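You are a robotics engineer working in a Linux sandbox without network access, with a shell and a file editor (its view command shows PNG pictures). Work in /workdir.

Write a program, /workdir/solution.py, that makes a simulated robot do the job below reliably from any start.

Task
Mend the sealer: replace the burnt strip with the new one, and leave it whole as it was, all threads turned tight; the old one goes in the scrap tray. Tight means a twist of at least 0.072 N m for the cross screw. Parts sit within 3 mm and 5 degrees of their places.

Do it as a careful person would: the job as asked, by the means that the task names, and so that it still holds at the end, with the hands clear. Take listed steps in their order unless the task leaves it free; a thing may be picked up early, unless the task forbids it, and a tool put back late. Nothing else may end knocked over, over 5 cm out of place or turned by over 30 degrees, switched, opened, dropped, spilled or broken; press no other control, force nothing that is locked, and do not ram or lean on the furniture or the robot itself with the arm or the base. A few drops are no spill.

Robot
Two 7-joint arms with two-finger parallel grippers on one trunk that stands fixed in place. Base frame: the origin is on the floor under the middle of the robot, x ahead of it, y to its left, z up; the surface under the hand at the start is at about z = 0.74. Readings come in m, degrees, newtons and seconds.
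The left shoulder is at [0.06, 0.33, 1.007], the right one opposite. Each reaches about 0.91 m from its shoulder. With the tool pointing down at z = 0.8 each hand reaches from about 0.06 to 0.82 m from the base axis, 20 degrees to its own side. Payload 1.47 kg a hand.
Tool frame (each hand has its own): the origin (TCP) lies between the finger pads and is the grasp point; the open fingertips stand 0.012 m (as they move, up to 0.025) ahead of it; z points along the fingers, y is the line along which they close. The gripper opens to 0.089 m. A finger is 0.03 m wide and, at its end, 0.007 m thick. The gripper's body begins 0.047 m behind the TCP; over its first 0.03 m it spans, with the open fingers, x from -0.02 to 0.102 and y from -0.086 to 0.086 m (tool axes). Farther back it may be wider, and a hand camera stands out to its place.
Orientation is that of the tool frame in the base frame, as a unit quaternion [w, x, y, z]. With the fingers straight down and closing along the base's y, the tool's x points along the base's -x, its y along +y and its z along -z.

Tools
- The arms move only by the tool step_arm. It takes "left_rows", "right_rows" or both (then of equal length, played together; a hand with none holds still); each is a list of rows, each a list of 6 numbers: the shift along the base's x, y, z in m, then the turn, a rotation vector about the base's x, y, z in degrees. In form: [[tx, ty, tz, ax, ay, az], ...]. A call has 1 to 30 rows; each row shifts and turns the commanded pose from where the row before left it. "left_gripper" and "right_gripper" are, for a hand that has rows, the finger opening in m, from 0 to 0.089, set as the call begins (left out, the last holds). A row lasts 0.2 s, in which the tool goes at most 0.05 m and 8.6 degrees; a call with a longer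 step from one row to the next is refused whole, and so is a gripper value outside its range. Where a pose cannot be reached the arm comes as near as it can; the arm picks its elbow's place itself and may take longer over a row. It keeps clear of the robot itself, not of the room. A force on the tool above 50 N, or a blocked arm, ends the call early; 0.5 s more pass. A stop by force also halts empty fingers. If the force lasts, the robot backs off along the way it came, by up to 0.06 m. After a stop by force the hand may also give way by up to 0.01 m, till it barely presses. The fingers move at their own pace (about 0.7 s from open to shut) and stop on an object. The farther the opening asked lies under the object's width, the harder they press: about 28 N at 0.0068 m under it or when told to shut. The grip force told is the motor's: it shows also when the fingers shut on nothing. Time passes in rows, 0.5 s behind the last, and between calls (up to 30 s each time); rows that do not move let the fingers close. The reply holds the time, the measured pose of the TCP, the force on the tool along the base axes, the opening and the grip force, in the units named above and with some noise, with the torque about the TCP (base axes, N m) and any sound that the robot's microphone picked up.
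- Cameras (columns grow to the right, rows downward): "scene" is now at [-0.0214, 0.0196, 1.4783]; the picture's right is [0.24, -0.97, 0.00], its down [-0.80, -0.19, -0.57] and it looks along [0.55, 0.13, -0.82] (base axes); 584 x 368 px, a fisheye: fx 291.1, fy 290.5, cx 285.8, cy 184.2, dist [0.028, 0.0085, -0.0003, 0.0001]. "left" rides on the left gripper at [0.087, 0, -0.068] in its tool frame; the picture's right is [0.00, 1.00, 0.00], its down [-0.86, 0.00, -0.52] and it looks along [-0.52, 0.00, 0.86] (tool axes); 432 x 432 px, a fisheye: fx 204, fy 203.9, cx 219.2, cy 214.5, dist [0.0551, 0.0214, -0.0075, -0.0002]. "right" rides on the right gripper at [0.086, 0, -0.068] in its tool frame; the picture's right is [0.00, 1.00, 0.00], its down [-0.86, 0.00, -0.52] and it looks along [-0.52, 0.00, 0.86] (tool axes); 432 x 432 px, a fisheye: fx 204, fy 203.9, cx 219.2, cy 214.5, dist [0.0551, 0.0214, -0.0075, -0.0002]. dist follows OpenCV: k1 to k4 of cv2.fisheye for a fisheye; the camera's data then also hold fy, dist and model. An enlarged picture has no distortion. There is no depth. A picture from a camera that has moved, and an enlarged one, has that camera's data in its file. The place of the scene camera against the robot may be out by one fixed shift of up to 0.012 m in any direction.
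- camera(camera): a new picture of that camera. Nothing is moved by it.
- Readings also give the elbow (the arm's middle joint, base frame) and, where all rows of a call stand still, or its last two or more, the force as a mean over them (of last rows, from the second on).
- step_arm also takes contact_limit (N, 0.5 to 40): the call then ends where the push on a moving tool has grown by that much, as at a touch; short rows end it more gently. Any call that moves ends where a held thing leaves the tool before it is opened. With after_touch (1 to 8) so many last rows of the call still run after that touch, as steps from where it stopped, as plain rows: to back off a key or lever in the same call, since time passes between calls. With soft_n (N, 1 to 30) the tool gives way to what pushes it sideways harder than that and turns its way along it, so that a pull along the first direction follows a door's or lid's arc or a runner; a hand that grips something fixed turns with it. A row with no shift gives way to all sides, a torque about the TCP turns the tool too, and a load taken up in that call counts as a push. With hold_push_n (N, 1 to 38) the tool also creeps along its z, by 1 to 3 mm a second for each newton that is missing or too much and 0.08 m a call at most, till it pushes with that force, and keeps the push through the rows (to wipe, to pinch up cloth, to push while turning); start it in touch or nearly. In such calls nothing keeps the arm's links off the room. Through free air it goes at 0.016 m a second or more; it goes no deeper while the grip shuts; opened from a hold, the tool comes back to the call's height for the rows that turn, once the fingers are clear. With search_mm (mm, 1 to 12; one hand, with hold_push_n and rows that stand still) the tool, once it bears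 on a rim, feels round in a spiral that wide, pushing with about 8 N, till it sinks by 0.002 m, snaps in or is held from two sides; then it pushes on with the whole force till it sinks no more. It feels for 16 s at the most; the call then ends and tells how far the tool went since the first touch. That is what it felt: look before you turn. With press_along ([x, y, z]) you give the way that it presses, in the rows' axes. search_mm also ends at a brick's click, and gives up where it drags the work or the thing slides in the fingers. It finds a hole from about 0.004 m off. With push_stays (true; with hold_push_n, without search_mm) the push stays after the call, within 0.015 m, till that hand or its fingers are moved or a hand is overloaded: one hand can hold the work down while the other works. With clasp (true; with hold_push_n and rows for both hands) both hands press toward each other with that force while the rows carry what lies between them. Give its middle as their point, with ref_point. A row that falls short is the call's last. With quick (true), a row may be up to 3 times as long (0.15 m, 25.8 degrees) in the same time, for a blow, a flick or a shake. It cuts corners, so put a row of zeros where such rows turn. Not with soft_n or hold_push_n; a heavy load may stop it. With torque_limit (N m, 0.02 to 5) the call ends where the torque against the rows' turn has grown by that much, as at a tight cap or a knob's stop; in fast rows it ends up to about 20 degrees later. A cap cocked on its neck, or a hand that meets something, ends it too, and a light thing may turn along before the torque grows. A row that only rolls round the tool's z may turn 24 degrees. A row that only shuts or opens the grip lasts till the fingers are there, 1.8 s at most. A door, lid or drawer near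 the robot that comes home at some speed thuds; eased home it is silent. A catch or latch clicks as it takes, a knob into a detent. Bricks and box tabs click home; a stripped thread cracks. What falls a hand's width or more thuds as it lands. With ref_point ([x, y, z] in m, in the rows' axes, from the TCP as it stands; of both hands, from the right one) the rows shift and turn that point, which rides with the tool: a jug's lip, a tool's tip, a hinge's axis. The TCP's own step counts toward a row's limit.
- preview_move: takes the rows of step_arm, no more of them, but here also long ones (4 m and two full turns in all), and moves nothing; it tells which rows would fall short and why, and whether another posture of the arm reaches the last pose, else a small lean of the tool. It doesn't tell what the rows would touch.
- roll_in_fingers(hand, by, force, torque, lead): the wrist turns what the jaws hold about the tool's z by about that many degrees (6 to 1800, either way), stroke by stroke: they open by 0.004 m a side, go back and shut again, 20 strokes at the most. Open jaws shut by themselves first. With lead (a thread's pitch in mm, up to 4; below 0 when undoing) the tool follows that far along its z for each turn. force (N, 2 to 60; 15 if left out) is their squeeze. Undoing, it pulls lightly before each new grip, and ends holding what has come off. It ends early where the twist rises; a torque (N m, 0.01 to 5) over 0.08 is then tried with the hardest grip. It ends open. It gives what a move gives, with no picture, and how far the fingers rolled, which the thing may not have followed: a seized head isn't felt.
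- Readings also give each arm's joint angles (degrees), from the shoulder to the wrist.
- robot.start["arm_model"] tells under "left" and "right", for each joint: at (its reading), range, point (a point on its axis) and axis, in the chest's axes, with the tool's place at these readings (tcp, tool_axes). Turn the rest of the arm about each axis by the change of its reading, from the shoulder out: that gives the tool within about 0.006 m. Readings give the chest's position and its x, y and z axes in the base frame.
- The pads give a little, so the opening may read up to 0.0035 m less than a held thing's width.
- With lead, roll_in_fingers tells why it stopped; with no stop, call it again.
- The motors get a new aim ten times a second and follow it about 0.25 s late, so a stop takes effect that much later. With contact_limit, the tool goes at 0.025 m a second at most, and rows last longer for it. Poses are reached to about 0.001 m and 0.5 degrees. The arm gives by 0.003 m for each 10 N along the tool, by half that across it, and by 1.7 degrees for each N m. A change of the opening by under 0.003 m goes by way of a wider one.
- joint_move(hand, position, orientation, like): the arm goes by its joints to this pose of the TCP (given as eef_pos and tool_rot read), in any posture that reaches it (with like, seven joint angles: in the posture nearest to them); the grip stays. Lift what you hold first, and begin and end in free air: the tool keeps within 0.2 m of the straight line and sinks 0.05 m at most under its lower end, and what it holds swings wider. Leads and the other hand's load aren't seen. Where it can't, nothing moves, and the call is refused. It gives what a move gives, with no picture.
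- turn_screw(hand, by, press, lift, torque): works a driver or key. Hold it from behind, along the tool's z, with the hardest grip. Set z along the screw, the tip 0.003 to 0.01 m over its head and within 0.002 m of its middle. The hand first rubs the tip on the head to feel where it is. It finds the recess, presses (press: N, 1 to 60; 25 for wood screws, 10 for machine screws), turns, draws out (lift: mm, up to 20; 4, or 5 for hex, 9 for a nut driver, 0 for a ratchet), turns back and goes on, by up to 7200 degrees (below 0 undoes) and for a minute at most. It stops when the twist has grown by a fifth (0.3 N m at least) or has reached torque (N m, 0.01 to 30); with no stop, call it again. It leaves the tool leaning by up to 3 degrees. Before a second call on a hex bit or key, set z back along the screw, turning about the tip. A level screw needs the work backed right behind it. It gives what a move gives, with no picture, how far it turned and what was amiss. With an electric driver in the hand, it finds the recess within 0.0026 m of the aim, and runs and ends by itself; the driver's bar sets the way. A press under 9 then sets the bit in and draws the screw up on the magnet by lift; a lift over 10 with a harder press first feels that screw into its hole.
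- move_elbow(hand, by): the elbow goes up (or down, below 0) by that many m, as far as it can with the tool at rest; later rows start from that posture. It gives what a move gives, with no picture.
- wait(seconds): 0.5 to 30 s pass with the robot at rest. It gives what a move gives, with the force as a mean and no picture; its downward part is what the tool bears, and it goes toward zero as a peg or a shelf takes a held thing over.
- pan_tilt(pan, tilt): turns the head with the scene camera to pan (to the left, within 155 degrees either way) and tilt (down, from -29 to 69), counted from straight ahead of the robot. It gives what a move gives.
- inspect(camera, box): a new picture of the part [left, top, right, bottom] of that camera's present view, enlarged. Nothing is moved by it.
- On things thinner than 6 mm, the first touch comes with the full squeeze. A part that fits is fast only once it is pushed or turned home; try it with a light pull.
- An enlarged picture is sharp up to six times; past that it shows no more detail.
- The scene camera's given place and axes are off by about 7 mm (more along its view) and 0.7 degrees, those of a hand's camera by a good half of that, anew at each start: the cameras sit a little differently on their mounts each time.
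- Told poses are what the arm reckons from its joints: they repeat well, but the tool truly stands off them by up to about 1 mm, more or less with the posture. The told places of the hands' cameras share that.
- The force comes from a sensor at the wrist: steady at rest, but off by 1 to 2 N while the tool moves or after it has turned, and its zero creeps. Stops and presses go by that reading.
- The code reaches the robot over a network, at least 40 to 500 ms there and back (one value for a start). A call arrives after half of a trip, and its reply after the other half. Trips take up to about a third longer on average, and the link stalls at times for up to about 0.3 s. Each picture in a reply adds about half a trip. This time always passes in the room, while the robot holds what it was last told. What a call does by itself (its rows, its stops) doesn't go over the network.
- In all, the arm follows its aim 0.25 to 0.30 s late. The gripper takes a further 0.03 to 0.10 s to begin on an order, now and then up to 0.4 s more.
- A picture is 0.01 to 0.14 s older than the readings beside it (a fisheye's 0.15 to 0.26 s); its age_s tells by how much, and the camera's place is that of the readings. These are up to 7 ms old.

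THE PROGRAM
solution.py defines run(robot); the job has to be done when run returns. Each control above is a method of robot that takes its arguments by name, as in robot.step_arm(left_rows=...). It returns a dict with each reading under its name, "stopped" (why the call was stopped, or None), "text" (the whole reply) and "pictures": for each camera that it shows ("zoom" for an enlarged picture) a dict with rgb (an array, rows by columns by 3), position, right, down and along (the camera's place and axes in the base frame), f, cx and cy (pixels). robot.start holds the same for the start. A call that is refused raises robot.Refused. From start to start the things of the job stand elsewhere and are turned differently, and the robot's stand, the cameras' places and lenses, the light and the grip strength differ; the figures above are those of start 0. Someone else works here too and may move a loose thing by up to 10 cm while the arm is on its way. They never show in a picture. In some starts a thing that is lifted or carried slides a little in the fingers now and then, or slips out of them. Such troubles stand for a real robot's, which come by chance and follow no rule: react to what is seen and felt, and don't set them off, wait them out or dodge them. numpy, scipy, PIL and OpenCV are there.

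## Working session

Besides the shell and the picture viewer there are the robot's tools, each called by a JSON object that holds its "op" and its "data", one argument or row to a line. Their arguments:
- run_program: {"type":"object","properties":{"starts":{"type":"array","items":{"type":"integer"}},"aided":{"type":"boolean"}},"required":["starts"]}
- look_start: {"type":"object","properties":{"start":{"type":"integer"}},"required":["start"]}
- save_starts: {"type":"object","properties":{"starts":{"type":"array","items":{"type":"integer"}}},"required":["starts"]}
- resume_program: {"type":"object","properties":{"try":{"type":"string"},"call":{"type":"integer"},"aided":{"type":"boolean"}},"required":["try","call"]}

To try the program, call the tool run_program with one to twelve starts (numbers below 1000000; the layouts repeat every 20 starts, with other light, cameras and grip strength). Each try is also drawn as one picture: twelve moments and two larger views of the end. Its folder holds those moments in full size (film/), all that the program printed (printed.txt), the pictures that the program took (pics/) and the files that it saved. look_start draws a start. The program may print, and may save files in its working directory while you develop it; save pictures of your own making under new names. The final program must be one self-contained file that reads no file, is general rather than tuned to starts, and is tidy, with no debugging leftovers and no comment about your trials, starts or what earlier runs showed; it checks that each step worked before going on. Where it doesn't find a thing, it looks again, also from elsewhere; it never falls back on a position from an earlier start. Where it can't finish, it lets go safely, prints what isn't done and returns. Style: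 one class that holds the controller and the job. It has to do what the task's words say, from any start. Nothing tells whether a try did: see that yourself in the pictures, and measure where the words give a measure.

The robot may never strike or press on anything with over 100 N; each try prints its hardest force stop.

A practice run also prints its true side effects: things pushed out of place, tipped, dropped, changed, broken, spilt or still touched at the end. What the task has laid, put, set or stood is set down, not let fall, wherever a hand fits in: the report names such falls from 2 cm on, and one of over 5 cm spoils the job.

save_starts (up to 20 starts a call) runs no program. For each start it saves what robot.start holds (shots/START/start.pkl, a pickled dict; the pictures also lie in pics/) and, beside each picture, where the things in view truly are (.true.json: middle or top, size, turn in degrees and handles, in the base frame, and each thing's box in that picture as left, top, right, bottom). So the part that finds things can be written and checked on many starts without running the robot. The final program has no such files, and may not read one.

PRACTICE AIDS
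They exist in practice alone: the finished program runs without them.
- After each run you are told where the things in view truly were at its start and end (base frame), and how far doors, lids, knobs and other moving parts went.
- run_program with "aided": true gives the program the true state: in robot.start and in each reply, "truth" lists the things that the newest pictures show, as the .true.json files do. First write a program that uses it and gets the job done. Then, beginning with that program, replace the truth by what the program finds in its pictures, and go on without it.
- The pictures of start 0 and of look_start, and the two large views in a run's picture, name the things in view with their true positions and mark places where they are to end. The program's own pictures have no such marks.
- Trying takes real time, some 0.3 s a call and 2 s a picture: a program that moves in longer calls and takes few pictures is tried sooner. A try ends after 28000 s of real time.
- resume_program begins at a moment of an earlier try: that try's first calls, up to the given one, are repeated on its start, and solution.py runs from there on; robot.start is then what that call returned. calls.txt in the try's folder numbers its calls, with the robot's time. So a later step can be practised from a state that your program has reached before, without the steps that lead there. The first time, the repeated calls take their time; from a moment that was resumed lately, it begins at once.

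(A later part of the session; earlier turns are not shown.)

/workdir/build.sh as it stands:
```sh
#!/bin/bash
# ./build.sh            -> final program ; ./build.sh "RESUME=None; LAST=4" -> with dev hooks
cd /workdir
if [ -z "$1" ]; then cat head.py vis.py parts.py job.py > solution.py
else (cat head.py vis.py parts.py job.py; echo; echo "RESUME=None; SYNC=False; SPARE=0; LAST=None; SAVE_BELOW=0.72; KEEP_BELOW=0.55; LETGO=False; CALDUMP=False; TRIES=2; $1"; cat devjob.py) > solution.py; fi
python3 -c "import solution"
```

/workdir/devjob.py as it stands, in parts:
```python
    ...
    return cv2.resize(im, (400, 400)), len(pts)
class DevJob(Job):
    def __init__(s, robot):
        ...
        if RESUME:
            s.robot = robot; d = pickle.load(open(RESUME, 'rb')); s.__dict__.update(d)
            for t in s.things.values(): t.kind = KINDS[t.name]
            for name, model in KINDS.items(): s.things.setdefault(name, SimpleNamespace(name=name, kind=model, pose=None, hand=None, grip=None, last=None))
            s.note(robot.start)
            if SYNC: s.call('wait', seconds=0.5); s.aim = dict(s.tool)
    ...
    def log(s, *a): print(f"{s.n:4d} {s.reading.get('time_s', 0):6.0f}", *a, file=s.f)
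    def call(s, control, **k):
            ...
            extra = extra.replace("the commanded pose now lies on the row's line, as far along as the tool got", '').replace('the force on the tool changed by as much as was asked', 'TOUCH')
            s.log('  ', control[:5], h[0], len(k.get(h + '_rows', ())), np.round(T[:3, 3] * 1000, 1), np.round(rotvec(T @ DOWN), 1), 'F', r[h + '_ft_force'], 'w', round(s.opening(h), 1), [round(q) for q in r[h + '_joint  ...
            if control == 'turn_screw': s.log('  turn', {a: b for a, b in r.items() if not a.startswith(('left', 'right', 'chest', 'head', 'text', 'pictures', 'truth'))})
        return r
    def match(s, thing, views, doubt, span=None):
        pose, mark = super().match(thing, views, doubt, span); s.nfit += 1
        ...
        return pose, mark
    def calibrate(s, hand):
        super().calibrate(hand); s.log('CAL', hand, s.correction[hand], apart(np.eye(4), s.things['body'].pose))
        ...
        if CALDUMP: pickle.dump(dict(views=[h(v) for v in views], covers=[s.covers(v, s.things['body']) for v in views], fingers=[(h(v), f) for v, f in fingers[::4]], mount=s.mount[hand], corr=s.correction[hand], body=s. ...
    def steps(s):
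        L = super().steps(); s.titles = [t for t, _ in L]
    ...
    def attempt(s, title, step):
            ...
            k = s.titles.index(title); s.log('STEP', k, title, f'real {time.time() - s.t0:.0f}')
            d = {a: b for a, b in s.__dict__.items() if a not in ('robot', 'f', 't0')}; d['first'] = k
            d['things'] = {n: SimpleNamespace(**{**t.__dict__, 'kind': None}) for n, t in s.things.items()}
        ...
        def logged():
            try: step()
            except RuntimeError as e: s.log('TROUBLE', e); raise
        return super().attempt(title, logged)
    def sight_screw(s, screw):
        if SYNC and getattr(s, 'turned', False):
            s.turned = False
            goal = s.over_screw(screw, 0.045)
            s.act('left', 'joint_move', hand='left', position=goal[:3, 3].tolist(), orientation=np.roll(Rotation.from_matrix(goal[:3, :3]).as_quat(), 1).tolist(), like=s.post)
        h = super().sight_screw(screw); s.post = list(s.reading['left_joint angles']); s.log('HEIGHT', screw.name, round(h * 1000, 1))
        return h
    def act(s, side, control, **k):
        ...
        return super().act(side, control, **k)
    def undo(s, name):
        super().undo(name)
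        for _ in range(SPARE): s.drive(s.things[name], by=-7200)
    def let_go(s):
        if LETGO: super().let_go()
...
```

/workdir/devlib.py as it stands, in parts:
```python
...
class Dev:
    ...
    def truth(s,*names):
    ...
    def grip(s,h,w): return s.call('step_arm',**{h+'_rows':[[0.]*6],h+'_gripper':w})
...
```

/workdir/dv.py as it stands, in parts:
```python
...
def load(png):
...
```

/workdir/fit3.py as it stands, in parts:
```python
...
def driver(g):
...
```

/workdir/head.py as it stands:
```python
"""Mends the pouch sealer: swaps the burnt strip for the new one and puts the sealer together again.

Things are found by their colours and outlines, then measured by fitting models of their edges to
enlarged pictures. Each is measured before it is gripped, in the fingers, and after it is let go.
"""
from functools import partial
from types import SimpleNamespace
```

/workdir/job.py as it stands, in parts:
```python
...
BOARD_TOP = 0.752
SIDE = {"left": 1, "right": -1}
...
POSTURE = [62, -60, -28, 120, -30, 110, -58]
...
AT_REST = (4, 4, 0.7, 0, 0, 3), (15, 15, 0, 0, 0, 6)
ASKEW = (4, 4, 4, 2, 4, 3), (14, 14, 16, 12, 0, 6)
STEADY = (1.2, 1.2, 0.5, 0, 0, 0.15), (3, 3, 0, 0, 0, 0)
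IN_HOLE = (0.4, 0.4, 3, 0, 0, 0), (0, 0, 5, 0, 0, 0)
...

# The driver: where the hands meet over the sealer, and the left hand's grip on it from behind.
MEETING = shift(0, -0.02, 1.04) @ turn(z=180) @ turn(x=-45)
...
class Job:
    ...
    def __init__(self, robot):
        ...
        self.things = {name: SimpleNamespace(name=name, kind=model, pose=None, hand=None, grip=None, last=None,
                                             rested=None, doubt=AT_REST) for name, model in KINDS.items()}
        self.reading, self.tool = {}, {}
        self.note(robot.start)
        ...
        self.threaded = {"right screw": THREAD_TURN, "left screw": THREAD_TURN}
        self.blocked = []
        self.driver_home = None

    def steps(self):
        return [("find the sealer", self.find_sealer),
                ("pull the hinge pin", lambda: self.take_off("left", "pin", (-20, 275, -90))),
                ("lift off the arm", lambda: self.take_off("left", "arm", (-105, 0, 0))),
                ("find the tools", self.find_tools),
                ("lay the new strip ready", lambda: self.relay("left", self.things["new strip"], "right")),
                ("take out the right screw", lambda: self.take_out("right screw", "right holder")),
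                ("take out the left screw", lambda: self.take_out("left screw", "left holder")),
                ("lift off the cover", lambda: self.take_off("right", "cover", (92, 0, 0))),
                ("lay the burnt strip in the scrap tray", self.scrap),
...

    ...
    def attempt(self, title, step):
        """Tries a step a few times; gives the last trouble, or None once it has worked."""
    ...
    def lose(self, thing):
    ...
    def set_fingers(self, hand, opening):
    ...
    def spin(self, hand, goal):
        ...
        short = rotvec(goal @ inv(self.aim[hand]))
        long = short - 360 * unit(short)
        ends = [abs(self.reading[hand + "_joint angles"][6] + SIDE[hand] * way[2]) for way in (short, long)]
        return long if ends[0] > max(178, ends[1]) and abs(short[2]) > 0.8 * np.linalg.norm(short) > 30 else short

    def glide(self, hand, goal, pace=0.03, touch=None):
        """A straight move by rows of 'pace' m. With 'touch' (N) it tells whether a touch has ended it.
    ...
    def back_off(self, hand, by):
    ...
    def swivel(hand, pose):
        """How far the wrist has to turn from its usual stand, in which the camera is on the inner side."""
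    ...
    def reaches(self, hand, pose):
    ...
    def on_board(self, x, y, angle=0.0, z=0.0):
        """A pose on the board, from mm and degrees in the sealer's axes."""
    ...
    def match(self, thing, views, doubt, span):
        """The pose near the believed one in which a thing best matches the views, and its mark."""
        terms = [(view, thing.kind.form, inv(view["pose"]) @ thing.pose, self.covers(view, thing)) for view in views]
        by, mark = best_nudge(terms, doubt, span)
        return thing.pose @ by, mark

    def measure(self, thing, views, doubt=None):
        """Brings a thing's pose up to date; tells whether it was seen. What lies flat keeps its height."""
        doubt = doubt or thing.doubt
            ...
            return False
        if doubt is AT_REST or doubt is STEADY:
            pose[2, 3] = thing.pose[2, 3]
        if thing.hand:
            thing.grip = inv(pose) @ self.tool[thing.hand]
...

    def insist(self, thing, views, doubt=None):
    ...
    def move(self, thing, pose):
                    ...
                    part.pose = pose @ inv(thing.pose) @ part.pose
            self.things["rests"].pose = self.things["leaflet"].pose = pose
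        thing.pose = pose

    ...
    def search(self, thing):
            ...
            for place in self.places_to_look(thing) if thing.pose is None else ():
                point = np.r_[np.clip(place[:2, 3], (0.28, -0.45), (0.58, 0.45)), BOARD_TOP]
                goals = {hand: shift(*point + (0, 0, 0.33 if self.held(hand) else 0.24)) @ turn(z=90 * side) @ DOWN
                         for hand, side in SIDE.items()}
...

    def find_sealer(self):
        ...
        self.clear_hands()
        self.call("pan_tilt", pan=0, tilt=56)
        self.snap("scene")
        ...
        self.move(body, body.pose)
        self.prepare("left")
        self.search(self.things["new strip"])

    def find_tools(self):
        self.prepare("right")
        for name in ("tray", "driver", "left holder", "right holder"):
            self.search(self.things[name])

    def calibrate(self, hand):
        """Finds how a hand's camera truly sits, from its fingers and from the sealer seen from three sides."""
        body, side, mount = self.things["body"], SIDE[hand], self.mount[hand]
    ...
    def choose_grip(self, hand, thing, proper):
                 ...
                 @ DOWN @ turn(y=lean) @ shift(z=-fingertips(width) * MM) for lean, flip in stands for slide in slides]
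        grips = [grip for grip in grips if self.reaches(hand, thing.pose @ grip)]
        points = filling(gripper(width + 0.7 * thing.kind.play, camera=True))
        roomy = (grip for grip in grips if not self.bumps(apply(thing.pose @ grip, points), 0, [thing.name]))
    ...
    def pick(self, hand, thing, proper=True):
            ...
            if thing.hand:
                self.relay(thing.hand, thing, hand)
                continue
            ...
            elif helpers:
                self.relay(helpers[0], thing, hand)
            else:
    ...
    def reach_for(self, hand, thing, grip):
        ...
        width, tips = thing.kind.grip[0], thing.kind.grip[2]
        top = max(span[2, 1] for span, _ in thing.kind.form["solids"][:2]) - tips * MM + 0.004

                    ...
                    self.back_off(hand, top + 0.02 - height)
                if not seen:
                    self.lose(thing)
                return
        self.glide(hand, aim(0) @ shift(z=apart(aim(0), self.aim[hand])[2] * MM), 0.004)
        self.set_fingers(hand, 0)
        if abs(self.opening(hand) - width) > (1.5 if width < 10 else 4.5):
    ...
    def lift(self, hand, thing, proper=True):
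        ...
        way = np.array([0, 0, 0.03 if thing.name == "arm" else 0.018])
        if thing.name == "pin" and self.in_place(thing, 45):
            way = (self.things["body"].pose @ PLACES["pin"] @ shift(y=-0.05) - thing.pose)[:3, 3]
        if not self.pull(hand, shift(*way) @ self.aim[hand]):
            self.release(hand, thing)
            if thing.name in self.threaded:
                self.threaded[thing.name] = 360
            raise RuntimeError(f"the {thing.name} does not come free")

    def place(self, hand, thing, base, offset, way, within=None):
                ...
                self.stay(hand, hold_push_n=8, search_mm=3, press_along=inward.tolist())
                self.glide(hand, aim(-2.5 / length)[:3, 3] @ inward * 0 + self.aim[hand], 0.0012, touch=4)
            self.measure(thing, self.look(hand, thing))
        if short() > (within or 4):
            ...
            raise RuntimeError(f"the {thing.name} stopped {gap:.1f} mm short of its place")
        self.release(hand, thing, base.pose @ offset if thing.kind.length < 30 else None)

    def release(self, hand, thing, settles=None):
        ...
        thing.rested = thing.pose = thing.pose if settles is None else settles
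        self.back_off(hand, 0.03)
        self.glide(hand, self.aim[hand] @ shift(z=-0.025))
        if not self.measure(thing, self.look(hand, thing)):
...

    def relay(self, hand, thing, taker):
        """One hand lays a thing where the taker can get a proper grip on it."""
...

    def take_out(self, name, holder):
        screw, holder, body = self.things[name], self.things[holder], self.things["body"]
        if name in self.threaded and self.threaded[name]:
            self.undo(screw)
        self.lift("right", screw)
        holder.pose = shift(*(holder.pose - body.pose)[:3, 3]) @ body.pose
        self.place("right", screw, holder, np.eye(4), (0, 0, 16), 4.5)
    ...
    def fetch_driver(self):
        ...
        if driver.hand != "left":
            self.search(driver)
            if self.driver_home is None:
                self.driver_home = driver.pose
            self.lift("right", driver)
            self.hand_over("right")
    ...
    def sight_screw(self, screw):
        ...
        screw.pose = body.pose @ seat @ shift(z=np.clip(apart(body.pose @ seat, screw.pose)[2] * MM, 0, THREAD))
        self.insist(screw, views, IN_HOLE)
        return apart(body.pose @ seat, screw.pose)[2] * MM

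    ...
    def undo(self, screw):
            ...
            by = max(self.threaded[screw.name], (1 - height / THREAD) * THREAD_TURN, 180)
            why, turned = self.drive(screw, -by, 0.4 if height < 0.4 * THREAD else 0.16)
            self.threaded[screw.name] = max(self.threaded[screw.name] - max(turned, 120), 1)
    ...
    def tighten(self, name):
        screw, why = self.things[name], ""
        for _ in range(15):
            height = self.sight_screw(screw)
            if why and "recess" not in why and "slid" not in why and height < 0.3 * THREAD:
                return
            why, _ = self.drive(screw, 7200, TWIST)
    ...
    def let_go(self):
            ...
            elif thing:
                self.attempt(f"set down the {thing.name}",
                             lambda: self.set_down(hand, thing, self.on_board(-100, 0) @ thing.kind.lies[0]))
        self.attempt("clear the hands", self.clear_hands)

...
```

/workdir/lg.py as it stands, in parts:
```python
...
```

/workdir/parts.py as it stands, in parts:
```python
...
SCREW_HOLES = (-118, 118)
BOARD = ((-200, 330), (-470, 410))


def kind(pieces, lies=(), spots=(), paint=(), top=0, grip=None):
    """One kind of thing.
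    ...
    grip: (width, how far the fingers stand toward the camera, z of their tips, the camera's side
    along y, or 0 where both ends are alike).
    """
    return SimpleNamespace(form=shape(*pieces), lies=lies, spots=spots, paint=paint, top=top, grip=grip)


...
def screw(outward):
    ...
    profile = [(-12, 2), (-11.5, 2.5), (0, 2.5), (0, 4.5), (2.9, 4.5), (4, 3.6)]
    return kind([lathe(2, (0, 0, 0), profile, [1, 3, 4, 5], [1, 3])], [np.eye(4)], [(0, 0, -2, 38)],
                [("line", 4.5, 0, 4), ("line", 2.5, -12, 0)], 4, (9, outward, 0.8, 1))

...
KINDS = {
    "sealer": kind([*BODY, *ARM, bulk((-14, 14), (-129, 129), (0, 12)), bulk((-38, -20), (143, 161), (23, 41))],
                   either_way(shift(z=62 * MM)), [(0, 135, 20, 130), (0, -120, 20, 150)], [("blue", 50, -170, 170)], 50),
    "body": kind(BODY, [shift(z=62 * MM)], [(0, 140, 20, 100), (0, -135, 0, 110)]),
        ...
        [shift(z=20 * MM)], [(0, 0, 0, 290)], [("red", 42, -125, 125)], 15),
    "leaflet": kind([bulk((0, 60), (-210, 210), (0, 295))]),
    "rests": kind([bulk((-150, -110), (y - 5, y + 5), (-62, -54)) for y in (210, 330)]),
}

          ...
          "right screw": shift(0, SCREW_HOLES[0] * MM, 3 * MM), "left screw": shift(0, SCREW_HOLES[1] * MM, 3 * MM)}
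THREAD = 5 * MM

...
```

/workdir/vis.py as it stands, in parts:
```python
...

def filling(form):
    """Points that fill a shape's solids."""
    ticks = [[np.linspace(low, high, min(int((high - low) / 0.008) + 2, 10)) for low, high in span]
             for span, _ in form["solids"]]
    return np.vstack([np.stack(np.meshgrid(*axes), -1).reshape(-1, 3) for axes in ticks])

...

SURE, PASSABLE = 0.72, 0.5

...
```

```bash
cd /workdir && python3 - <<'EOF'
import re
s=open('job.py').read()
def rep(a,b,n=1):
    global s
    assert s.count(a)>=1,a
    if n==1: assert s.count(a)==1,('many',a)
    s=s.replace(a,b)
rep('''# The driver: where''','''# Where things are laid down meanwhile: x and y (mm) and the turn, in the sealer's axes.
PARKING = {"pin": (-20, 275, -90), "arm": (-105, 0, 0), "cover": (92, 0, 0), "driver": (-110, -380, 0),
           "new strip": (-155, 0, 0), "burnt strip": (-155, 0, 0), "left screw": (90, 0, 0), "right screw": (90, 0, 0)}

# The driver: where''')
rep('''                                             rested=None, doubt=AT_REST) for name, model in KINDS.items()}
''','''                                             rested=None, proper=True, doubt=STEADY if name == "body" else AT_REST)
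                       for name, model in KINDS.items()}
''')
rep('''        self.blocked = []
''','''        self.blocked = []
        self.pans = cycle((0, 14, -14))
''')
rep('''lambda: self.take_off("left", "pin", (-20, 275, -90)))''','''lambda: self.park("left", "pin", "left"))''')
rep('''lambda: self.take_off("left", "arm", (-105, 0, 0)))''','''lambda: self.park("left", "arm", "left"))''')
rep('''lambda: self.relay("left", self.things["new strip"], "right"))''','''lambda: self.park("left", "new strip", "right"))''')
rep('''lambda: self.take_off("right", "cover", (92, 0, 0)))''','''lambda: self.park("right", "cover", "right"))''')
rep('''        ends = [abs(self.reading[hand + "_joint angles"][6] + SIDE[hand] * way[2]) for way in (short, long)]
        return long if ends[0] > max(178, ends[1]) and abs(short[2]) > 0.8 * np.linalg.norm(short) > 30 else short
''','''        now = self.swivel(hand, self.aim[hand])
        now += 360 * round((self.reading[hand + "_joint angles"][6] - POSTURE[6] - now) / 360)
        wound = abs(SIDE[hand] * (self.swivel(hand, goal) - now) - short[2]) > 180
        return short - 360 * unit(short) if wound and abs(short[2]) > 0.8 * np.linalg.norm(short) > 20 else short
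''')
rep('''        long = short - 360 * unit(short)
''','')
rep('''        """The pose near the believed one in which a thing best matches the views, and its mark."""
''','''        """The pose near the believed one in which a thing best matches the views, and its mark.

        A picture tells depth poorly, so a thing whose height is well known keeps it.
        """
''')
rep('''        return thing.pose @ by, mark

    def measure(self, thing, views, doubt=None):
        """Brings a thing's pose up to date; tells whether it was seen. What lies flat keeps its height."""''',
'''        pose = thing.pose @ by
        if doubt[2] < 1 and not thing.hand:
            pose[2, 3] = thing.pose[2, 3]
        return pose, mark

    def measure(self, thing, views, doubt=None):
        """Brings a thing's pose up to date; tells whether it was seen."""''')
rep('''        if doubt is AT_REST or doubt is STEADY:
            pose[2, 3] = thing.pose[2, 3]
''','')
rep('''self.things["rests"].pose = self.things["leaflet"].pose = pose''','''self.things["fixtures"].pose = pose''')
rep('''                point = np.r_[np.clip(place[:2, 3], (0.28, -0.45), (0.58, 0.45)), BOARD_TOP]
''','''                spot = np.clip(apart(self.things["body"].pose, place)[:2], (-120, -380), (110, 330))
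                point = self.on_board(*spot)[:3, 3]
''')
rep('''pan=0, tilt=56''','''pan=next(self.pans), tilt=56''')
rep('''        self.prepare("left")
        self.search(self.things["new strip"])
''','''        self.prepare("left")
        for name in PLACES:
            self.things[name].rested = self.things[name].pose
        self.search(self.things["new strip"])
''')
rep('''            self.search(self.things[name])

    def calibrate''','''            self.search(self.things[name])
        self.driver_home = self.things["driver"].pose

    def calibrate''')
rep('''            self.search(driver)
            if self.driver_home is None:
                self.driver_home = driver.pose
''','')
rep('''        grips = [grip for grip in grips if self.reaches(hand, thing.pose @ grip)]
''','''        grips = [grip for grip in grips if (thing.pose @ grip)[2, 2] < -0.75 and self.reaches(hand, thing.pose @ grip)]
''')
rep('self.relay(thing.hand, thing, hand)','self.park(thing.hand, thing.name, hand)')
rep('self.relay(helpers[0], thing, hand)','self.park(helpers[0], thing.name, hand)')
rep('''thing.kind.form["solids"][:2])''','''thing.kind.form["solids"])''')
rep('< -2.8','< -2.5')
rep('''        if thing.name == "pin" and self.in_place(thing, 45):
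            way = (self.things["body"].pose @ PLACES["pin"] @ shift(y=-0.05) - thing.pose)[:3, 3]
''','''        if thing.name == "pin":
            across, along, up = apart(self.things["body"].pose @ PLACES["pin"], thing.pose)[:3]
            if np.hypot(across, up) < 6 and along > -49:
                way = (self.things["body"].pose @ PLACES["pin"])[:3, 1] * (-50 - along) * MM
''')
rep('''            self.release(hand, thing)
            if thing.name in self.threaded:
                self.threaded[thing.name] = 360
''','''            if thing.name in self.threaded:
                self.threaded[thing.name] = 360
            self.release(hand, thing, thing.rested)
''')
rep('''                self.glide(hand, aim(-2.5 / length)[:3, 3] @ inward * 0 + self.aim[hand], 0.0012, touch=4)
''','')
rep('''        if not seen:
            raise RuntimeError(f"the {base.name} cannot be made out")
''','''        if not seen:
            if base.name != "body":
                self.lose(base)
            raise RuntimeError(f"the {base.name} cannot be made out")
''')
a=s.index('        self.release(hand, thing, base.pose @ offset if'); b=s.index('        self.back_off(hand, 0.03)\n        self.glide(hand, self.aim[hand] @ shift(z=-0.025))')
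s=s[:a]+'''        self.release(hand, thing, base.pose @ offset)

    def release(self, hand, thing, pose):
        """Opens the fingers, backs away and sees that the thing lies near that pose."""
        thing.hand, thing.pose, thing.rested = None, pose, pose
        self.set_fingers(hand, thing.kind.grip[0] + min(thing.kind.play, 10))
'''+s[b:]
a=s.index('    def relay(self'); b=s.index('    def take_out(self')
s=s[:a]+'''    def park(self, hand, name, taker):
        """One hand lays a thing aside, where the taker can get a proper grip on it."""
        thing = self.things[name]
        self.lift(hand, thing, proper=False)
        self.set_down(hand, thing, self.on_board(*PARKING[name]) @ thing.kind.lies[0], taker)

    # ------------------------------------------------------------ the steps

'''+s[b:]
rep('''        if name in self.threaded and self.threaded[name]:
            self.undo(screw)
        self.lift("right", screw)
''','''        self.search(holder)
        self.search(screw)
        if self.threaded[name] and not screw.hand and self.in_place(screw, 8):
            self.undo(screw)
        self.lift("right", screw)
''')
rep('''        self.insist(screw, views, IN_HOLE)
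''','''        if not self.measure(screw, views, IN_HOLE):
            self.lose(screw)
            raise RuntimeError(f"the {screw.name} is not to be seen in its hole")
        screw.rested = screw.pose
''')
rep('0.4 if height < 0.4 * THREAD else 0.16','0.4 if height < 0.25 * THREAD else 0.16')
rep('''        screw, why = self.things[name], ""
''','''        screw, why = self.things[name], ""
        self.search(screw)
        if screw.hand or not self.in_place(screw, 8):
            self.install("right", name)
''')
rep('''                self.attempt(f"set down the {thing.name}",
                             lambda: self.set_down(hand, thing, self.on_board(-100, 0) @ thing.kind.lies[0]))
''','''                self.attempt(f"set down the {thing.name}", partial(self.park, hand, thing.name, None))
''')
open('job.py','w').write(s)

s=open('head.py').read()
rep('from functools import partial\n','from contextlib import suppress\nfrom functools import partial\nfrom itertools import cycle\n')
open('head.py','w').write(s)

s=open('vis.py').read()
rep('SURE, PASSABLE = 0.72, 0.5','SURE, FOUND, PASSABLE = 0.72, 0.6, 0.5')
rep('''def filling(form):
    """Points that fill a shape's solids."""
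    ticks = [[np.linspace(low, high, min(int((high - low) / 0.008) + 2, 10)) for low, high in span]
             for span, _ in form["solids"]]
''','''def filling(form, share=1.0):
    """Points that fill a shape's solids, or that share of their size."""
    ticks = [[(low + high + share * (high - low) * np.linspace(-1, 1, min(int((high - low) / 0.008) + 2, 10))) / 2
              for low, high in span] for span, _ in form["solids"]]
''')
open('vis.py','w').write(s)

s=open('parts.py').read()
rep('''BOARD = ((-200, 330), (-470, 410))
''','''BOARD, DECK, DECK_HEIGHT = ((-200, 330), (-470, 410)), ((-60, 60), (-190, 190)), 62
''')
rep('top=0, grip=None):','top=0, grip=None, play=16):')
rep('''along y, or 0 where both ends are alike).
    """
    return SimpleNamespace(form=shape(*pieces), lies=lies, spots=spots, paint=paint, top=top, grip=grip)
''','''along y, or 0 where both ends are alike); play: how much wider the fingers open for it.
    """
    length = np.ptp([patch[2:] for patch in paint] or [0])
    return SimpleNamespace(form=shape(*pieces), lies=lies, spots=spots, paint=paint, top=top, grip=grip, play=play,
                           length=length)
''')
rep('''[np.eye(4)], [(0, 0, -2, 38)],
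                [("line", 4.5, 0, 4), ("line", 2.5, -12, 0)], 4, (9, outward, 0.8, 1))''','''[shift(z=4.5 * MM) @ turn(x=-80)],
                [(0, 0, -2, 38)], [("line", 4.5, 0, 4), ("line", 2.5, -12, 0)], 4, (9, outward, -1, 1), 5.5)''')
rep('''    "leaflet": kind([bulk((0, 60), (-210, 210), (0, 295))]),
    "rests": kind([bulk((-150, -110), (y - 5, y + 5), (-62, -54)) for y in (210, 330)]),
''','''    "fixtures": kind([*(bulk((-150, -110), (y - 5, y + 5), (-62, -54)) for y in (210, 330)),
                      *(bulk((165 + 0.466 * z, 330), (-40, 380), (z, z + 30)) for z in range(-62, 200, 30))]),
''')
rep('THREAD = 5 * MM','THREAD, THREAD_TURN = 5 * MM, 2100')
rep('shift(z=62 * MM)','shift(z=DECK_HEIGHT * MM)',2)
open('parts.py','w').write(s)
EOF
./build.sh && python3 - <<'EOF'
import json
t=json.load(open('/workdir/shots/0/pics/000_scene.true.json')) if __import__('os').path.exists('/workdir/shots/0/pics/000_scene.true.json') else None
import glob
f=glob.glob('/workdir/shots/0/**/*scene*.true.json',recursive=True); print(f)
t=json.load(open(f[0])); print(json.dumps(t)[:900])
EOF
grep -n "truth" devlib.py | head
```

```text
['/workdir/shots/0/pics/000_scene.true.json']
{"time_s": 0.0, "things": [{"name": "new strip", "centre": [0.272, 0.3, 0.764], "size": [0.2, 0.016, 0.008], "yaw": -90.0, "tilt": 0, "foot_top_z": [0.76, 0.768], "box": [181, 216, 249, 238]}, {"name": "strip cover", "centre": [0.402, 0.03, 0.82], "size": [0.258, 0.028, 0.012], "yaw": -90.0, "tilt": 0, "foot_top_z": [0.814, 0.826], "box": [273, 189, 366, 213]}, {"name": "sealer arm", "centre": [0.402, 0.027, 0.851], "size": [0.331, 0.034, 0.043], "yaw": -90.0, "tilt": 0, "foot_top_z": [0.83, 0.873], "box": [259, 175, 384, 211]}, {"name": "hinge pin", "centre": [0.395, 0.182, 0.846], "size": [0.018, 0.018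, 0.062], "yaw": -90.0, "tilt": 92, "foot_top_z": [0.836, 0.856], "box": [257, 185, 266, 195]}, {"name": "sealer scrap", "top": [0.48, -0.305, 0.756], "size": [0.244, 0.079], "yaw": -90.0}, {"name": "sealer body", "centre": [0.4, 0.03, 0.805], "size": [0.34, 0.087, 0.106], "yaw": -90.0, "
33:    def truth(s,*names):
34:        for t in s.r.get('truth',{}).get('things',[]) if isinstance(s.r.get('truth'),dict) else s.r.get('truth',[]):
35:            if not names or any(n in t['name'] for n in names): print('    truth',t['name'],t.get('centre'),t.get('size'),t.get('yaw'),t.get('tilt'),t.get('foot_top_z'))
```

```bash
cd /workdir && python3 - <<'EOF'
s=open('devjob.py').read()
a=s.index('    def calibrate(s, hand):'); b=s.index('    def steps(s):')
s=s[:a]+'''    def truth(s, name):
        t = s.reading.get('truth') or []
        t = t.get('things', []) if isinstance(t, dict) else t
        key = {'cover': 'strip cover', 'arm': 'sealer arm', 'driver': 'screwdriver', 'body': 'sealer body', 'tray': 'scrap tray'}.get(name, name.split()[-1] if 'screw' in name else name)
        b = s.things['body'].pose
        for x in t:
            if key in x['name'] and (key != 'screw' or 'driver' not in x['name']) and 'centre' in x:
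                s.log('  truth', x['name'], np.round((np.array(x['centre']) - b[:3, 3]) * 1000), 'yaw', x.get('yaw'), 'tilt', x.get('tilt'), 'z', np.round((np.array(x.get('foot_top_z', [0, 0])) - b[2, 3]) * 1000))
    def spot(s, thing, hand, point):
        r = super().spot(thing, hand, point)
        s.log('SPOT', thing.name, hand, r and apart(s.things['body'].pose, thing.pose), 'askew' * (thing.doubt is ASKEW)); s.truth(thing.name)
        return r
    def release(s, hand, thing, pose):
        try: super().release(hand, thing, pose)
        finally: s.log('RELEASED', thing.name, None if thing.pose is None else apart(pose, thing.pose)); s.truth(thing.name)
    def calibrate(s, hand):
        try: super().calibrate(hand)
        finally: s.log('CAL', hand, f'{LASTMARK[0]:.2f}', s.correction.get(hand), apart(np.eye(4), s.things['body'].pose))
'''+s[b:]
s=s.replace('''class DevJob(Job):''','''LASTMARK = [0]; _adjust = adjust
def adjust(*a, **k):
    r = _adjust(*a, **k); LASTMARK[0] = r[1]; return r
class DevJob(Job):''')
s=s.replace('def match(s, thing, views, doubt, span=None):','def match(s, thing, views, doubt, span):')
s=s.replace("if a not in ('robot', 'f', 't0')}","if a not in ('robot', 'f', 't0', 'pans')}")
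s=s.replace("s.__dict__.update(d)\n","s.__dict__.update(d); s.pans = cycle((0, 14, -14))\n")
s=s.replace("            for name, model in KINDS.items(): s.things.setdefault(name, SimpleNamespace(name=name, kind=model, pose=None, hand=None, grip=None, last=None))\n","            for t in s.things.values(): t.doubt = STEADY if t.name == 'body' else AT_REST\n")
s=s.replace("except RuntimeError as e: s.log('TROUBLE', e); raise","except (RuntimeError, s.robot.Refused) as e: s.log('TROUBLE', e); raise")
s=s.replace("s.log('HEIGHT', screw.name, round(h * 1000, 1))","s.log('HEIGHT', screw.name, round(h * 1000, 1), 'threaded', s.threaded[screw.name]); s.truth(screw.name)")
a=s.index('    def undo(s, name):'); b=s.index('    def let_go(s):')
s=s[:a]+'''    def undo(s, screw):
        super().undo(screw)
        for _ in range(SPARE): s.drive(screw, -300, 0.16); s.sight_screw(screw); screw.pose = s.things['body'].pose @ PLACES[screw.name] @ shift(z=THREAD)
'''+s[b:]
s=s.replace("if SYNC and getattr(s, 'turned', False):","if SYNC and getattr(s, 'turned', False) and s.things['driver'].hand == 'left':")
s=s.replace("            s.act('left', 'joint_move',","            with suppress(s.robot.Refused): s.act('left', 'joint_move',")
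s=s.replace("len(k[h + '_rows']) > 9 else ''","len(k[h + '_rows']) > 14 else ''")
open('devjob.py','w').write(s)
EOF
./build.sh "LAST=5; SAVE_BELOW=0.72; TRIES=3; LETGO=False" && sed -n 1,75p devjob.py | cut -c1-200 | grep -n "turned\|LAST" ; python3 -m pyflakes solution.py 2>/dev/null | head
```

```text
14:LASTMARK = [0]; _adjust = adjust
16:    r = _adjust(*a, **k); LASTMARK[0] = r[1]; return r
66:        finally: s.log('CAL', hand, f'{LASTMARK[0]:.2f}', s.correction.get(hand), apart(np.eye(4), s.things['body'].pose))
69:        return L[s.first:LAST]
```

{"op": "run_program", "data": {
  "starts": [100,101,110,115],
  "aided": true
}}

```text
start 100: the program ran to its end; ended at 293 s after 200 calls; force stops 0; side effects: none; picture: runs/030_start100/film.png
truly, at the start (base frame, m): new strip middle [0.272, 0.3, 0.764], turned -90.0 degrees; strip cover middle [0.402, 0.03, 0.82], turned -90.0 degrees; sealer arm middle [0.402, 0.027, 0.851], turned -90.0 degrees; hinge pin middle [0.395, 0.182, 0.846], turned -90.0 degrees; sealer scrap top [0.48, -0.305, 0.756], turned -90.0 degrees; leaflet middle [0.635, 0.2, 0.885], turned -90.0 degrees; sealer body middle [0.401, 0.03, 0.805], turned -90.0 degrees; sealer board middle [0.467, 0.0, 0.754], turned -90.0 degrees; cross screwdriver middle [0.262, -0.27, 0.767], turned 90.0 degrees
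truly, at the end (base frame, m): new strip middle [0.246, 0.029, 0.756], turned -90.0 degrees; strip cover middle [0.402, 0.03, 0.82], turned -90.0 degrees; sealer arm middle [0.298, 0.019, 0.773], turned -90.0 degrees; hinge pin middle [0.397, 0.302, 0.761], turned -89.0 degrees; sealer scrap top [0.48, -0.305, 0.756], turned -90.0 degrees; sealer body middle [0.401, 0.03, 0.805], turned -90.0 degrees; sealer board middle [0.467, 0.0, 0.754], turned -90.0 degrees; cross screwdriver middle [0.262, -0.27, 0.767], turned 90.0 degrees; scrap tray middle [0.48, -0.305, 0.762], turned -90.0 degrees; leaflet middle [0.635, 0.2, 0.885], turned -90.0 degrees
The sealer is mended.

start 101: the program ran to its end; ended at 364 s after 391 calls; force stops 0; side effects: none; picture: runs/030_start101/film.png
truly, at the start (base frame, m): new strip middle [0.272, 0.35, 0.764], turned -90.0 degrees; strip cover middle [0.402, 0.08, 0.82], turned -90.0 degrees; sealer arm middle [0.402, 0.077, 0.851], turned -90.0 degrees; hinge pin middle [0.395, 0.232, 0.846], turned -90.0 degrees; sealer scrap top [0.48, -0.255, 0.756], turned -90.0 degrees; leaflet middle [0.635, 0.25, 0.885], turned -90.0 degrees; sealer body middle [0.4, 0.08, 0.805], turned -90.0 degrees; sealer board middle [0.467, 0.05, 0.754], turned -90.0 degrees; cross screwdriver middle [0.262, -0.22, 0.767], turned 90.0 degrees; scrap tray middle [0.48, -0.255, 0.762], turned -90.0 degrees
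truly, at the end (base frame, m): new strip middle [0.272, 0.35, 0.764], turned -90.0 degrees; strip cover middle [0.402, 0.08, 0.82], turned -90.0 degrees; sealer arm middle [0.297, 0.069, 0.773], turned -90.0 degrees; hinge pin middle [0.397, 0.351, 0.761], turned -91.0 degrees; cross screw middle [0.402, -0.038, 0.813], turned -90.0 degrees; sealer scrap top [0.48, -0.255, 0.756], turned -90.0 degrees; sealer body middle [0.401, 0.08, 0.805], turned -90.0 degrees; sealer board middle [0.467, 0.05, 0.754], turned -90.0 degrees; cross screwdriver middle [0.262, -0.22, 0.767], turned 90.0 degrees; scrap tray middle [0.48, -0.255, 0.762], turned -90.0 degrees; leaflet middle [0.635, 0.25, 0.885], turned -90.0 degrees
Trying to lift off the arm: the arm is not where it was let go.
Trying to lift off the arm: the arm could not be gripped.
Trying to lift off the arm: the arm could not be gripped.
Gave up: the arm could not be gripped. Not done: lift off the arm; find the tools; lay the new strip ready.

start 110: the program ran to its end; ended at 424 s after 331 calls; force stops 0; side effects: none; picture: runs/030_start110/film.png
truly, at the start (base frame, m): new strip middle [0.272, 0.3, 0.764], turned -90.0 degrees; strip cover middle [0.402, 0.03, 0.82], turned -90.0 degrees; sealer arm middle [0.402, 0.027, 0.851], turned -90.0 degrees; hinge pin middle [0.395, 0.182, 0.846], turned -90.0 degrees; sealer scrap top [0.48, -0.305, 0.756], turned -90.0 degrees; sealer body middle [0.401, 0.03, 0.805], turned -90.0 degrees; sealer board middle [0.467, 0.0, 0.754], turned -90.0 degrees; scrap tray middle [0.48, -0.305, 0.762], turned -90.0 degrees; cross screwdriver middle [0.262, -0.27, 0.767], turned 90.0 degrees; leaflet middle [0.635, 0.2, 0.885], turned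 -90.0 degrees
truly, at the end (base frame, m): new strip middle [0.247, 0.031, 0.756], turned -90.0 degrees; strip cover middle [0.402, 0.03, 0.82], turned -90.0 degrees; sealer arm middle [0.296, 0.019, 0.773], turned -90.0 degrees; hinge pin middle [0.397, 0.308, 0.761], turned -90.0 degrees; sealer scrap top [0.48, -0.305, 0.756], turned -90.0 degrees; sealer body middle [0.401, 0.03, 0.805], turned -90.0 degrees; sealer board middle [0.467, 0.0, 0.754], turned -90.0 degrees; cross screwdriver middle [0.262, -0.27, 0.767], turned 90.0 degrees; scrap tray middle [0.48, -0.305, 0.762], turned -90.0 degrees; leaflet middle [0.635, 0.2, 0.885], turned -90.0 degrees
Trying to lift off the arm: the arm is not where it was let go.
The sealer is mended.

start 115: the program ran to its end; ended at 272 s after 220 calls; force stops 0; side effects: none; picture: runs/030_start115/film.png
truly, at the start (base frame, m): new strip middle [0.372, 0.25, 0.764], turned -90.0 degrees; strip cover middle [0.502, -0.02, 0.82], turned -90.0 degrees; sealer arm middle [0.502, -0.023, 0.851], turned -90.0 degrees; hinge pin middle [0.495, 0.132, 0.846], turned -90.0 degrees; sealer scrap top [0.58, -0.355, 0.756], turned -90.0 degrees; sealer body middle [0.5, -0.02, 0.805], turned -90.0 degrees; cross screwdriver middle [0.362, -0.32, 0.767], turned 90.0 degrees; leaflet middle [0.735, 0.15, 0.885], turned -90.0 degrees; scrap tray middle [0.58, -0.355, 0.762], turned -90.0 degrees; sealer board middle [0.567, -0.05, 0.754], turned -90.0 degrees
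truly, at the end (base frame, m): new strip middle [0.348, -0.02, 0.756], turned -90.0 degrees; strip cover middle [0.502, -0.02, 0.82], turned -90.0 degrees; sealer arm middle [0.397, -0.023, 0.773], turned -90.0 degrees; hinge pin middle [0.498, 0.25, 0.761], turned -90.0 degrees; sealer scrap top [0.58, -0.355, 0.756], turned -90.0 degrees; sealer body middle [0.5, -0.02, 0.805], turned -90.0 degrees; sealer board middle [0.567, -0.05, 0.754], turned -90.0 degrees; cross screwdriver middle [0.362, -0.32, 0.767], turned 90.0 degrees; scrap tray middle [0.58, -0.355, 0.762], turned -90.0 degrees; leaflet middle [0.735, 0.15, 0.885], turned -90.0 degrees
The sealer is mended.
```

```bash
cd /workdir; for s in 100 101 110 115; do echo "== $s"; ./lg.py 30 $s 'STEP|TROUBLE|END|CAL|SPOT|RELEASED' | cut -c1-130 | head -24; done; ./lg.py 30 101 '' 85 150 | grep -v 'truth' | cut -c1-150 | head -60
```

```text
== 100
0 0 STEP 0 find the sealer real 0
31 48 CAL left 0.74 [0.97 -0.27 -1.95 0.46 -0.27 0.04] [403.17 30.54 813.64 0 0 0]
45 64 SPOT new strip left [-130.14 270.25 -54 0 0 180]
45 64 STEP 1 pull the hinge pin real 129
69 109 RELEASED pin [3.64 0.5 0 0 0 1.06]
69 109 STEP 2 lift off the arm real 189
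105 153 RELEASED arm [1.31 2.79 0 0 0 0.09]
105 153 STEP 3 find the tools real 259
124 184 CAL right 0.79 [-1.27 -1.11 2.85 0.26 0.31 -0.27] [401.41 30.04 814.04 0 0 0.17]
132 198 SPOT tray right [77.14 -335.15 -42 0 0 179.89]
142 221 SPOT driver right [-140.84 -349.62 -46.8 -3.8 0.15 -0.38]
153 236 SPOT left holder right [-60.63 -304.95 -46 0 0 -99.58]
164 250 SPOT right holder right [-60.42 -260.07 -46 0 0 -120.93]
164 250 STEP 4 lay the new strip ready real 414
200 292 RELEASED new strip [1.45 -0.04 0 0 0 -0.09]
200 292 STEP 5 take out the right screw real 464
200 292 END real 464
== 101
0 0 STEP 0 find the sealer real 0
30 42 CAL left 0.82 [-0.52 -1.1 5.6 -0.11 -0.2 -0.25] [401.84 79.11 813.66 0 0 -0.05]
44 60 SPOT new strip left False
63 96 CAL right 0.66 [3.58 -2.29 2.95 -0.24 0.01 0.19] [401.89 80.27 813.39 0 0 -0.19]
76 101 SPOT new strip right False
85 101 SPOT new strip right False
95 116 SPOT new strip right False
106 130 SPOT new strip left [-130.7 268.34 -54 0 0 -179.9]
106 130 STEP 1 pull the hinge pin real 250
130 170 RELEASED pin [3.9 0.44 0 0 0 -0.57]
130 170 STEP 2 lift off the arm real 302
165 208 RELEASED arm None
165 208 TROUBLE the arm is not where it was let go
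179 215 SPOT arm left [-105.42 -10.2 -78 0 0 0.22]
196 231 SPOT arm left [-105.54 -10.03 -78 0 0 0.24]
219 242 SPOT arm left [-105.28 -10.16 -78 0 0 0.19]
236 258 SPOT arm left [-105.53 -10.28 -78 0 0 0.24]
253 269 SPOT arm left [-105.5 -10.28 -78 0 0 0.21]
270 280 SPOT arm left [-105.53 -9.87 -78 0 0 0.16]
281 289 TROUBLE the arm could not be gripped
295 295 SPOT arm left [-105.28 -10.16 -78 0 0 0.18]
312 311 SPOT arm left [-105.25 -10.09 -78 0 0 0.12]
329 322 SPOT arm left [-105.47 -10.27 -78 0 0 0.21]
346 333 SPOT arm left [-105.37 -10.02 -78 0 0 0.22]
== 110
0 0 STEP 0 find the sealer real 0
29 48 CAL left 0.66 [1.14 -2.06 4.71 0.16 -0.36 -0.08] [402.07 28.82 813.95 0 0 -0.12]
51 90 CAL right 0.62 [1.77 -0.82 10.15 -0.63 -0.02 0.29] [400.91 30.98 812.9 0 0 -0.24]
67 96 SPOT new strip right False
78 113 SPOT new strip left [-130.65 266.48 -54 0 0 -179.88]
78 113 STEP 1 pull the hinge pin real 208
102 159 RELEASED pin [-2.72 1.27 0 0 0 -0.17]
102 159 STEP 2 lift off the arm real 264
120 177 SPOT arm left [0.69 -2.87 1.05 0 0 0.27]
154 219 RELEASED arm None
154 219 TROUBLE the arm is not where it was let go
188 228 SPOT arm left [-105 -11.11 -78 0 0 0.08]
205 263 SPOT arm left [-104.89 -11.34 -78 0 0 0.09]
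222 279 SPOT arm left [-104.89 -11.24 -78 0 0 0.11]
254 319 RELEASED arm [0.94 -1.44 0 0 0 0.3]
254 319 STEP 3 find the tools real 493
262 331 SPOT tray right [79.17 -335.47 -42 0 0 179.85]
272 352 SPOT driver right [-138.35 -350.49 -46.8 -3.8 0.15 -0.38]
283 367 SPOT left holder right [-58.51 -305.89 -46 0 0 -140.68]
294 379 SPOT right holder right [-58.95 -261.31 -46 0 0 -120.85]
294 379 STEP 4 lay the new strip ready real 566
331 423 RELEASED new strip [0.8 -2.08 0 0 0 0.19]
331 423 STEP 5 take out the right screw real 602
331 423 END real 602
== 115
0 0 STEP 0 find the sealer real 0
30 41 CAL left 0.82 [-0.75 2.42 -6.62 -0.21 0.01 -0.08] [502.35 -19.53 814.1 0 0 -0.02]
52 78 CAL right 0.65 [1.98 3.15 -0.9 -0.18 0.08 -0.16] [502.93 -21.5 811.85 0 0 -0.28]
62 84 SPOT new strip right False
72 90 SPOT new strip right False
83 100 SPOT new strip left [-131.6 271.12 -54 0 0 -179.72]
83 100 STEP 1 pull the hinge pin real 191
107 140 RELEASED pin [3.67 1.95 0 0 0 0.8]
107 140 STEP 2 lift off the arm real 244
143 180 RELEASED arm [-0.23 0.99 0 0 0 0.42]
143 180 STEP 3 find the tools real 304
151 191 SPOT tray right [78.22 -333.96 -42 0 0 179.89]
161 212 SPOT driver right [-139.7 -350.14 -46.8 -3.8 0.15 -0.4]
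172 226 SPOT left holder right [-59.77 -305.25 -46 0 0 -99.82]
183 236 SPOT right holder right [-59.7 -260.35 -46 0 0 -100.16]
183 236 STEP 4 lay the new strip ready real 414
220 272 RELEASED new strip [-0.06 0.96 0 0 0 0.03]
220 272 STEP 5 take out the right screw real 461
220 272 END real 461
85 101 fit45 new strip 0.18 moved [-7.6 -2.22 0 0 0 0.11] at [119.6 -362.78 -54 0 0 -179.89]
85 101 SPOT new strip right False
86 116 step_ r 10 [300.3 -20.1 991.3] [-0.3 -0.3 -89.9] F [-0.8, 0.2, 2.5] w 49.9
88 116 fit46 new strip 0.37 moved [3.07 0.07 0 0 0 0.33] at [119.43 -323.07 -62 0 0 -179.67]
89 116 fit47 new strip 0.40 moved [8.95 -0.84 0 0 0 0.36] at [113.55 -322.16 -54 0 0 -179.64]
90 116 fit48 new strip 0.09 moved [-2.22 22.52 0 0 0 0.35] at [124.72 -305.02 -62 0 0 -179.65]
91 116 fit49 new strip 0.08 moved [0.31 -0.76 0 0 0 0.29] at [122.19 -281.74 -54 0 0 -179.71]
92 116 fit50 new strip 0.10 moved [-1.86 -0.8 0 0 0 1.39] at [-67.64 22.8 -62 0 0 -178.61]
93 116 fit51 new strip 0.07 moved [-2.32 12.52 0 0 0 -0.15] at [-67.18 9.48 -54 0 0 179.85]
94 116 fit52 new strip 0.31 moved [2.95 15.76 0 0 0 0.25] at [119.55 -379.26 -62 0 0 -179.75]
95 116 fit53 new strip 0.31 moved [5.85 8.4 0 0 0 0.26] at [116.65 -371.9 -54 0 0 -179.74]
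95 116 SPOT new strip right False
96 127 step_ r 17 [329.6 -501.5 1049.8] [-0.1 0 -89.8] F [-0.9, 0.6, 2.3] w 49.9 [61, -74, -46, 126, -49, 112, -68]
97 130 step_ l 11 [300.9 180.3 991.2] [0.1 0 90] F [0.2, 0.0, 0.3] w 49.9
99 130 fit54 new strip 0.59 moved [0.44 -1.89 0 0 0 -0.01] at [-131.44 272.89 -62 0 0 179.99]
102 130 fit55 new strip 0.53 moved [0.15 -0.19 0 0 0 0.06] at [-131.59 273.08 -62 0 0 -179.95]
103 130 fit56 new strip 0.76 moved [-0.38 1.98 0 0 0 0.01] at [-130.62 269.02 -54 0 0 -179.99]
106 130 fit57 new strip 0.75 moved [0.08 0.67 0 0 0 0.1] at [-130.7 268.34 -54 0 0 -179.9]
106 130 SPOT new strip left [-130.7 268.34 -54 0 0 -179.9]
106 130 STEP 1 pull the hinge pin real 250
107 139 step_ l 13 [363.4 232.6 929] [0 0.1 0] F [-0.3, -0.1, 0.0] w 49.9
108 140 step_ l 1 [363.2 232.4 928.9] [0 0.2 -0.1] F [-0.2, -0.1, 0.1] w 34.1
109 140 fit58 pin 0.81 moved [0.41 -0.41 0 0 0 0.64] at [-20.91 151.59 32 0 0 -89.36]
110 143 step_ l 12 [363.5 231.5 883.9] [0.1 0.2 0.3] F [0.0, 0.1, -0.2] w 34.1
111 143 fit59 pin 0.85 moved [-0.15 -0.6 0 0 0 -0.36] at [-21.52 151.73 32 0 0 -89.72]
112 144 step_ l 1 [363.5 232.5 883] [0 0.2 0.3] F [0.2, 0.2, 0.1] w 34.1
113 147 step_ l 13 [363.6 232.1 863.8] [0.1 0.2 0.3] F [-0.1, 0.1, 0.1] w 34.1
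114 147 fit60 pin 0.74 moved [0.55 0.86 0 0 0 -1.4] at [-20.66 151.19 32 0 0 -91.12]
115 148 step_ l 1 [363.8 232.2 863.9] [0 0 -1.4] F [-0.1, 0.0, -0.2] w 34.1
116 149 step_ l 1 [363.8 232.2 863.9] [0 0 -1.4] F [0.1, 0.0, -0.1] w 17.9
117 153 step_ l 13 [314.8 232.3 864.1] [0 0 -1.4] F [0.1, 0.1, 0.0] w 17.9
118 154 step_ l 2 [314.5 232.3 893.8] [0 0 -1.5] F [-0.2, 0.3, -0.2] w 17.9
119 155 step_ l 5 [364.4 355.6 894.1] [0.1 0 -0.1] F [-0.1, -0.1, -0.2] w 17.9
120 159 step_ l 15 [364.9 355 823.4] [0.2 0 -0.2] F [0.2, 0.5, -0.1] w 17.9 [74, -78, -77, 154, -74, 85, -132]
121 159 fit61 pin H 0.87 moved [-0.26 0.38 -0.09 -0.17 0 0.63] at [-19.15 274.75 -8.68 -0.01 0.24 -89.34]
122 160 step_ l 1 [364.7 354.9 823.5] [0.1 -0.5 -0.6] F [0.2, 0.2, 0.0] w 17.9
123 162 step_ l 9 [364.5 355.4 788.1] [0.2 -0.5 -0.7] F [-0.1, -0.2, -0.1] w 17.9
124 162 fit62 pin H 0.97 moved [0.04 -0.18 0.12 -0.03 0 -0.01] at [-20.1 274.89 -43.55 0.36 -0.11 -89.85]
125 163 step_ l 1 [364.4 355.3 788.3] [0.1 -0.5 -0.7] F [0.0, 0.0, -0.1] w 17.9
126 166 step_ l 12 [365 354.8 779.8] [0.1 0 -1.1] F [-0.7, -0.2, 1.1] w 17.9 stopped in row 12 (left hand): TOUCH;
127 167 step_ l 1 [365 354.8 779.8] [0.1 0 -1.1] F [-0.1, 0.1, 0.0] w 28.3
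128 169 step_ l 8 [364.1 355.5 809.2] [0.1 0 -1.1] F [0.2, -0.2, -0.3] w 28.3
129 170 step_ l 1 [364.3 355.6 834.6] [0.1 -0.1 -1.1] F [0.4, -0.1, -0.2] w 28.3
130 170 fit63 pin 0.90 moved [3.9 0.44 0 0 0 -0.57] at [-19.56 271.1 -53 0 0 -90.57]
130 170 RELEASED pin [3.9 0.44 0 0 0 -0.57]
130 170 STEP 2 lift off the arm real 302
131 172 step_ l 4 [364.4 354.6 884.2] [0.1 0 -1.1] F [-0.1, -0.2, 0.0] w 28.3
132 175 step_ l 13 [403.2 60.6 945.4] [-0.4 -0.4 90.3] F [0.7, 0.1, -0.3] w 28.3
133 176 step_ l 1 [402.6 60 945.5] [-0.4 -0.4 90.2] F [0.4, -0.1, 0.2] w 41.6
137 176 fit64 arm 0.89 moved [-0.46 -1.37 0 0 0 0.05] at [-0.46 -1.37 0 0 0 0.05]
138 179 step_ l 12 [400.8 58.5 899.8] [-0.4 -0.4 90.1] F [0.2, 0.1, 0.2] w 41.6
141 179 fit65 arm 0.93 moved [0.25 -0.08 0 0 0 -0.01] at [-0.21 -1.44 0 0 0 0.04]
142 181 step_ l 1 [401 58.6 900] [-0.1 0.1 89.7] F [0.1, 0.1, 0.0] w 41.6
143 187 step_ l 25 [401.6 58.7 861.5] [0 0 89.7] F [-0.1, 0.0, 0.0] w 41.6 [136, -26, -94, 131, -34, 52, -27]
145 187 fit66 arm 0.90 moved [-0.32 -0.2 0 0 0 -0.1] at [-0.53 -1.65 0 0 0 -0.06]
146 188 step_ l 1 [401.6 58.7 861.6] [-0.1 0.1 89.7] F [-0.3, -0.1, 0.0] w 41.6
147 189 step_ l 1 [401.7 58.6 861.7] [-0.1 0.1 89.7] F [-0.1, 0.0, 0.1] w 26.0
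148 191 step_ l 8 [401.5 58.7 892.5] [0 0 89.7] F [0.2, -0.1, -3.2] w 26.0
149 192 step_ l 1 [401.3 58.9 899.2] [0 0 89.6] F [0.1, -0.2, -3.0] w 26.0
150 194 step_ l 4 [296.9 51.4 898.6] [0 0 89.7] F [0.3, 0.1, -3.1] w 26.0
```

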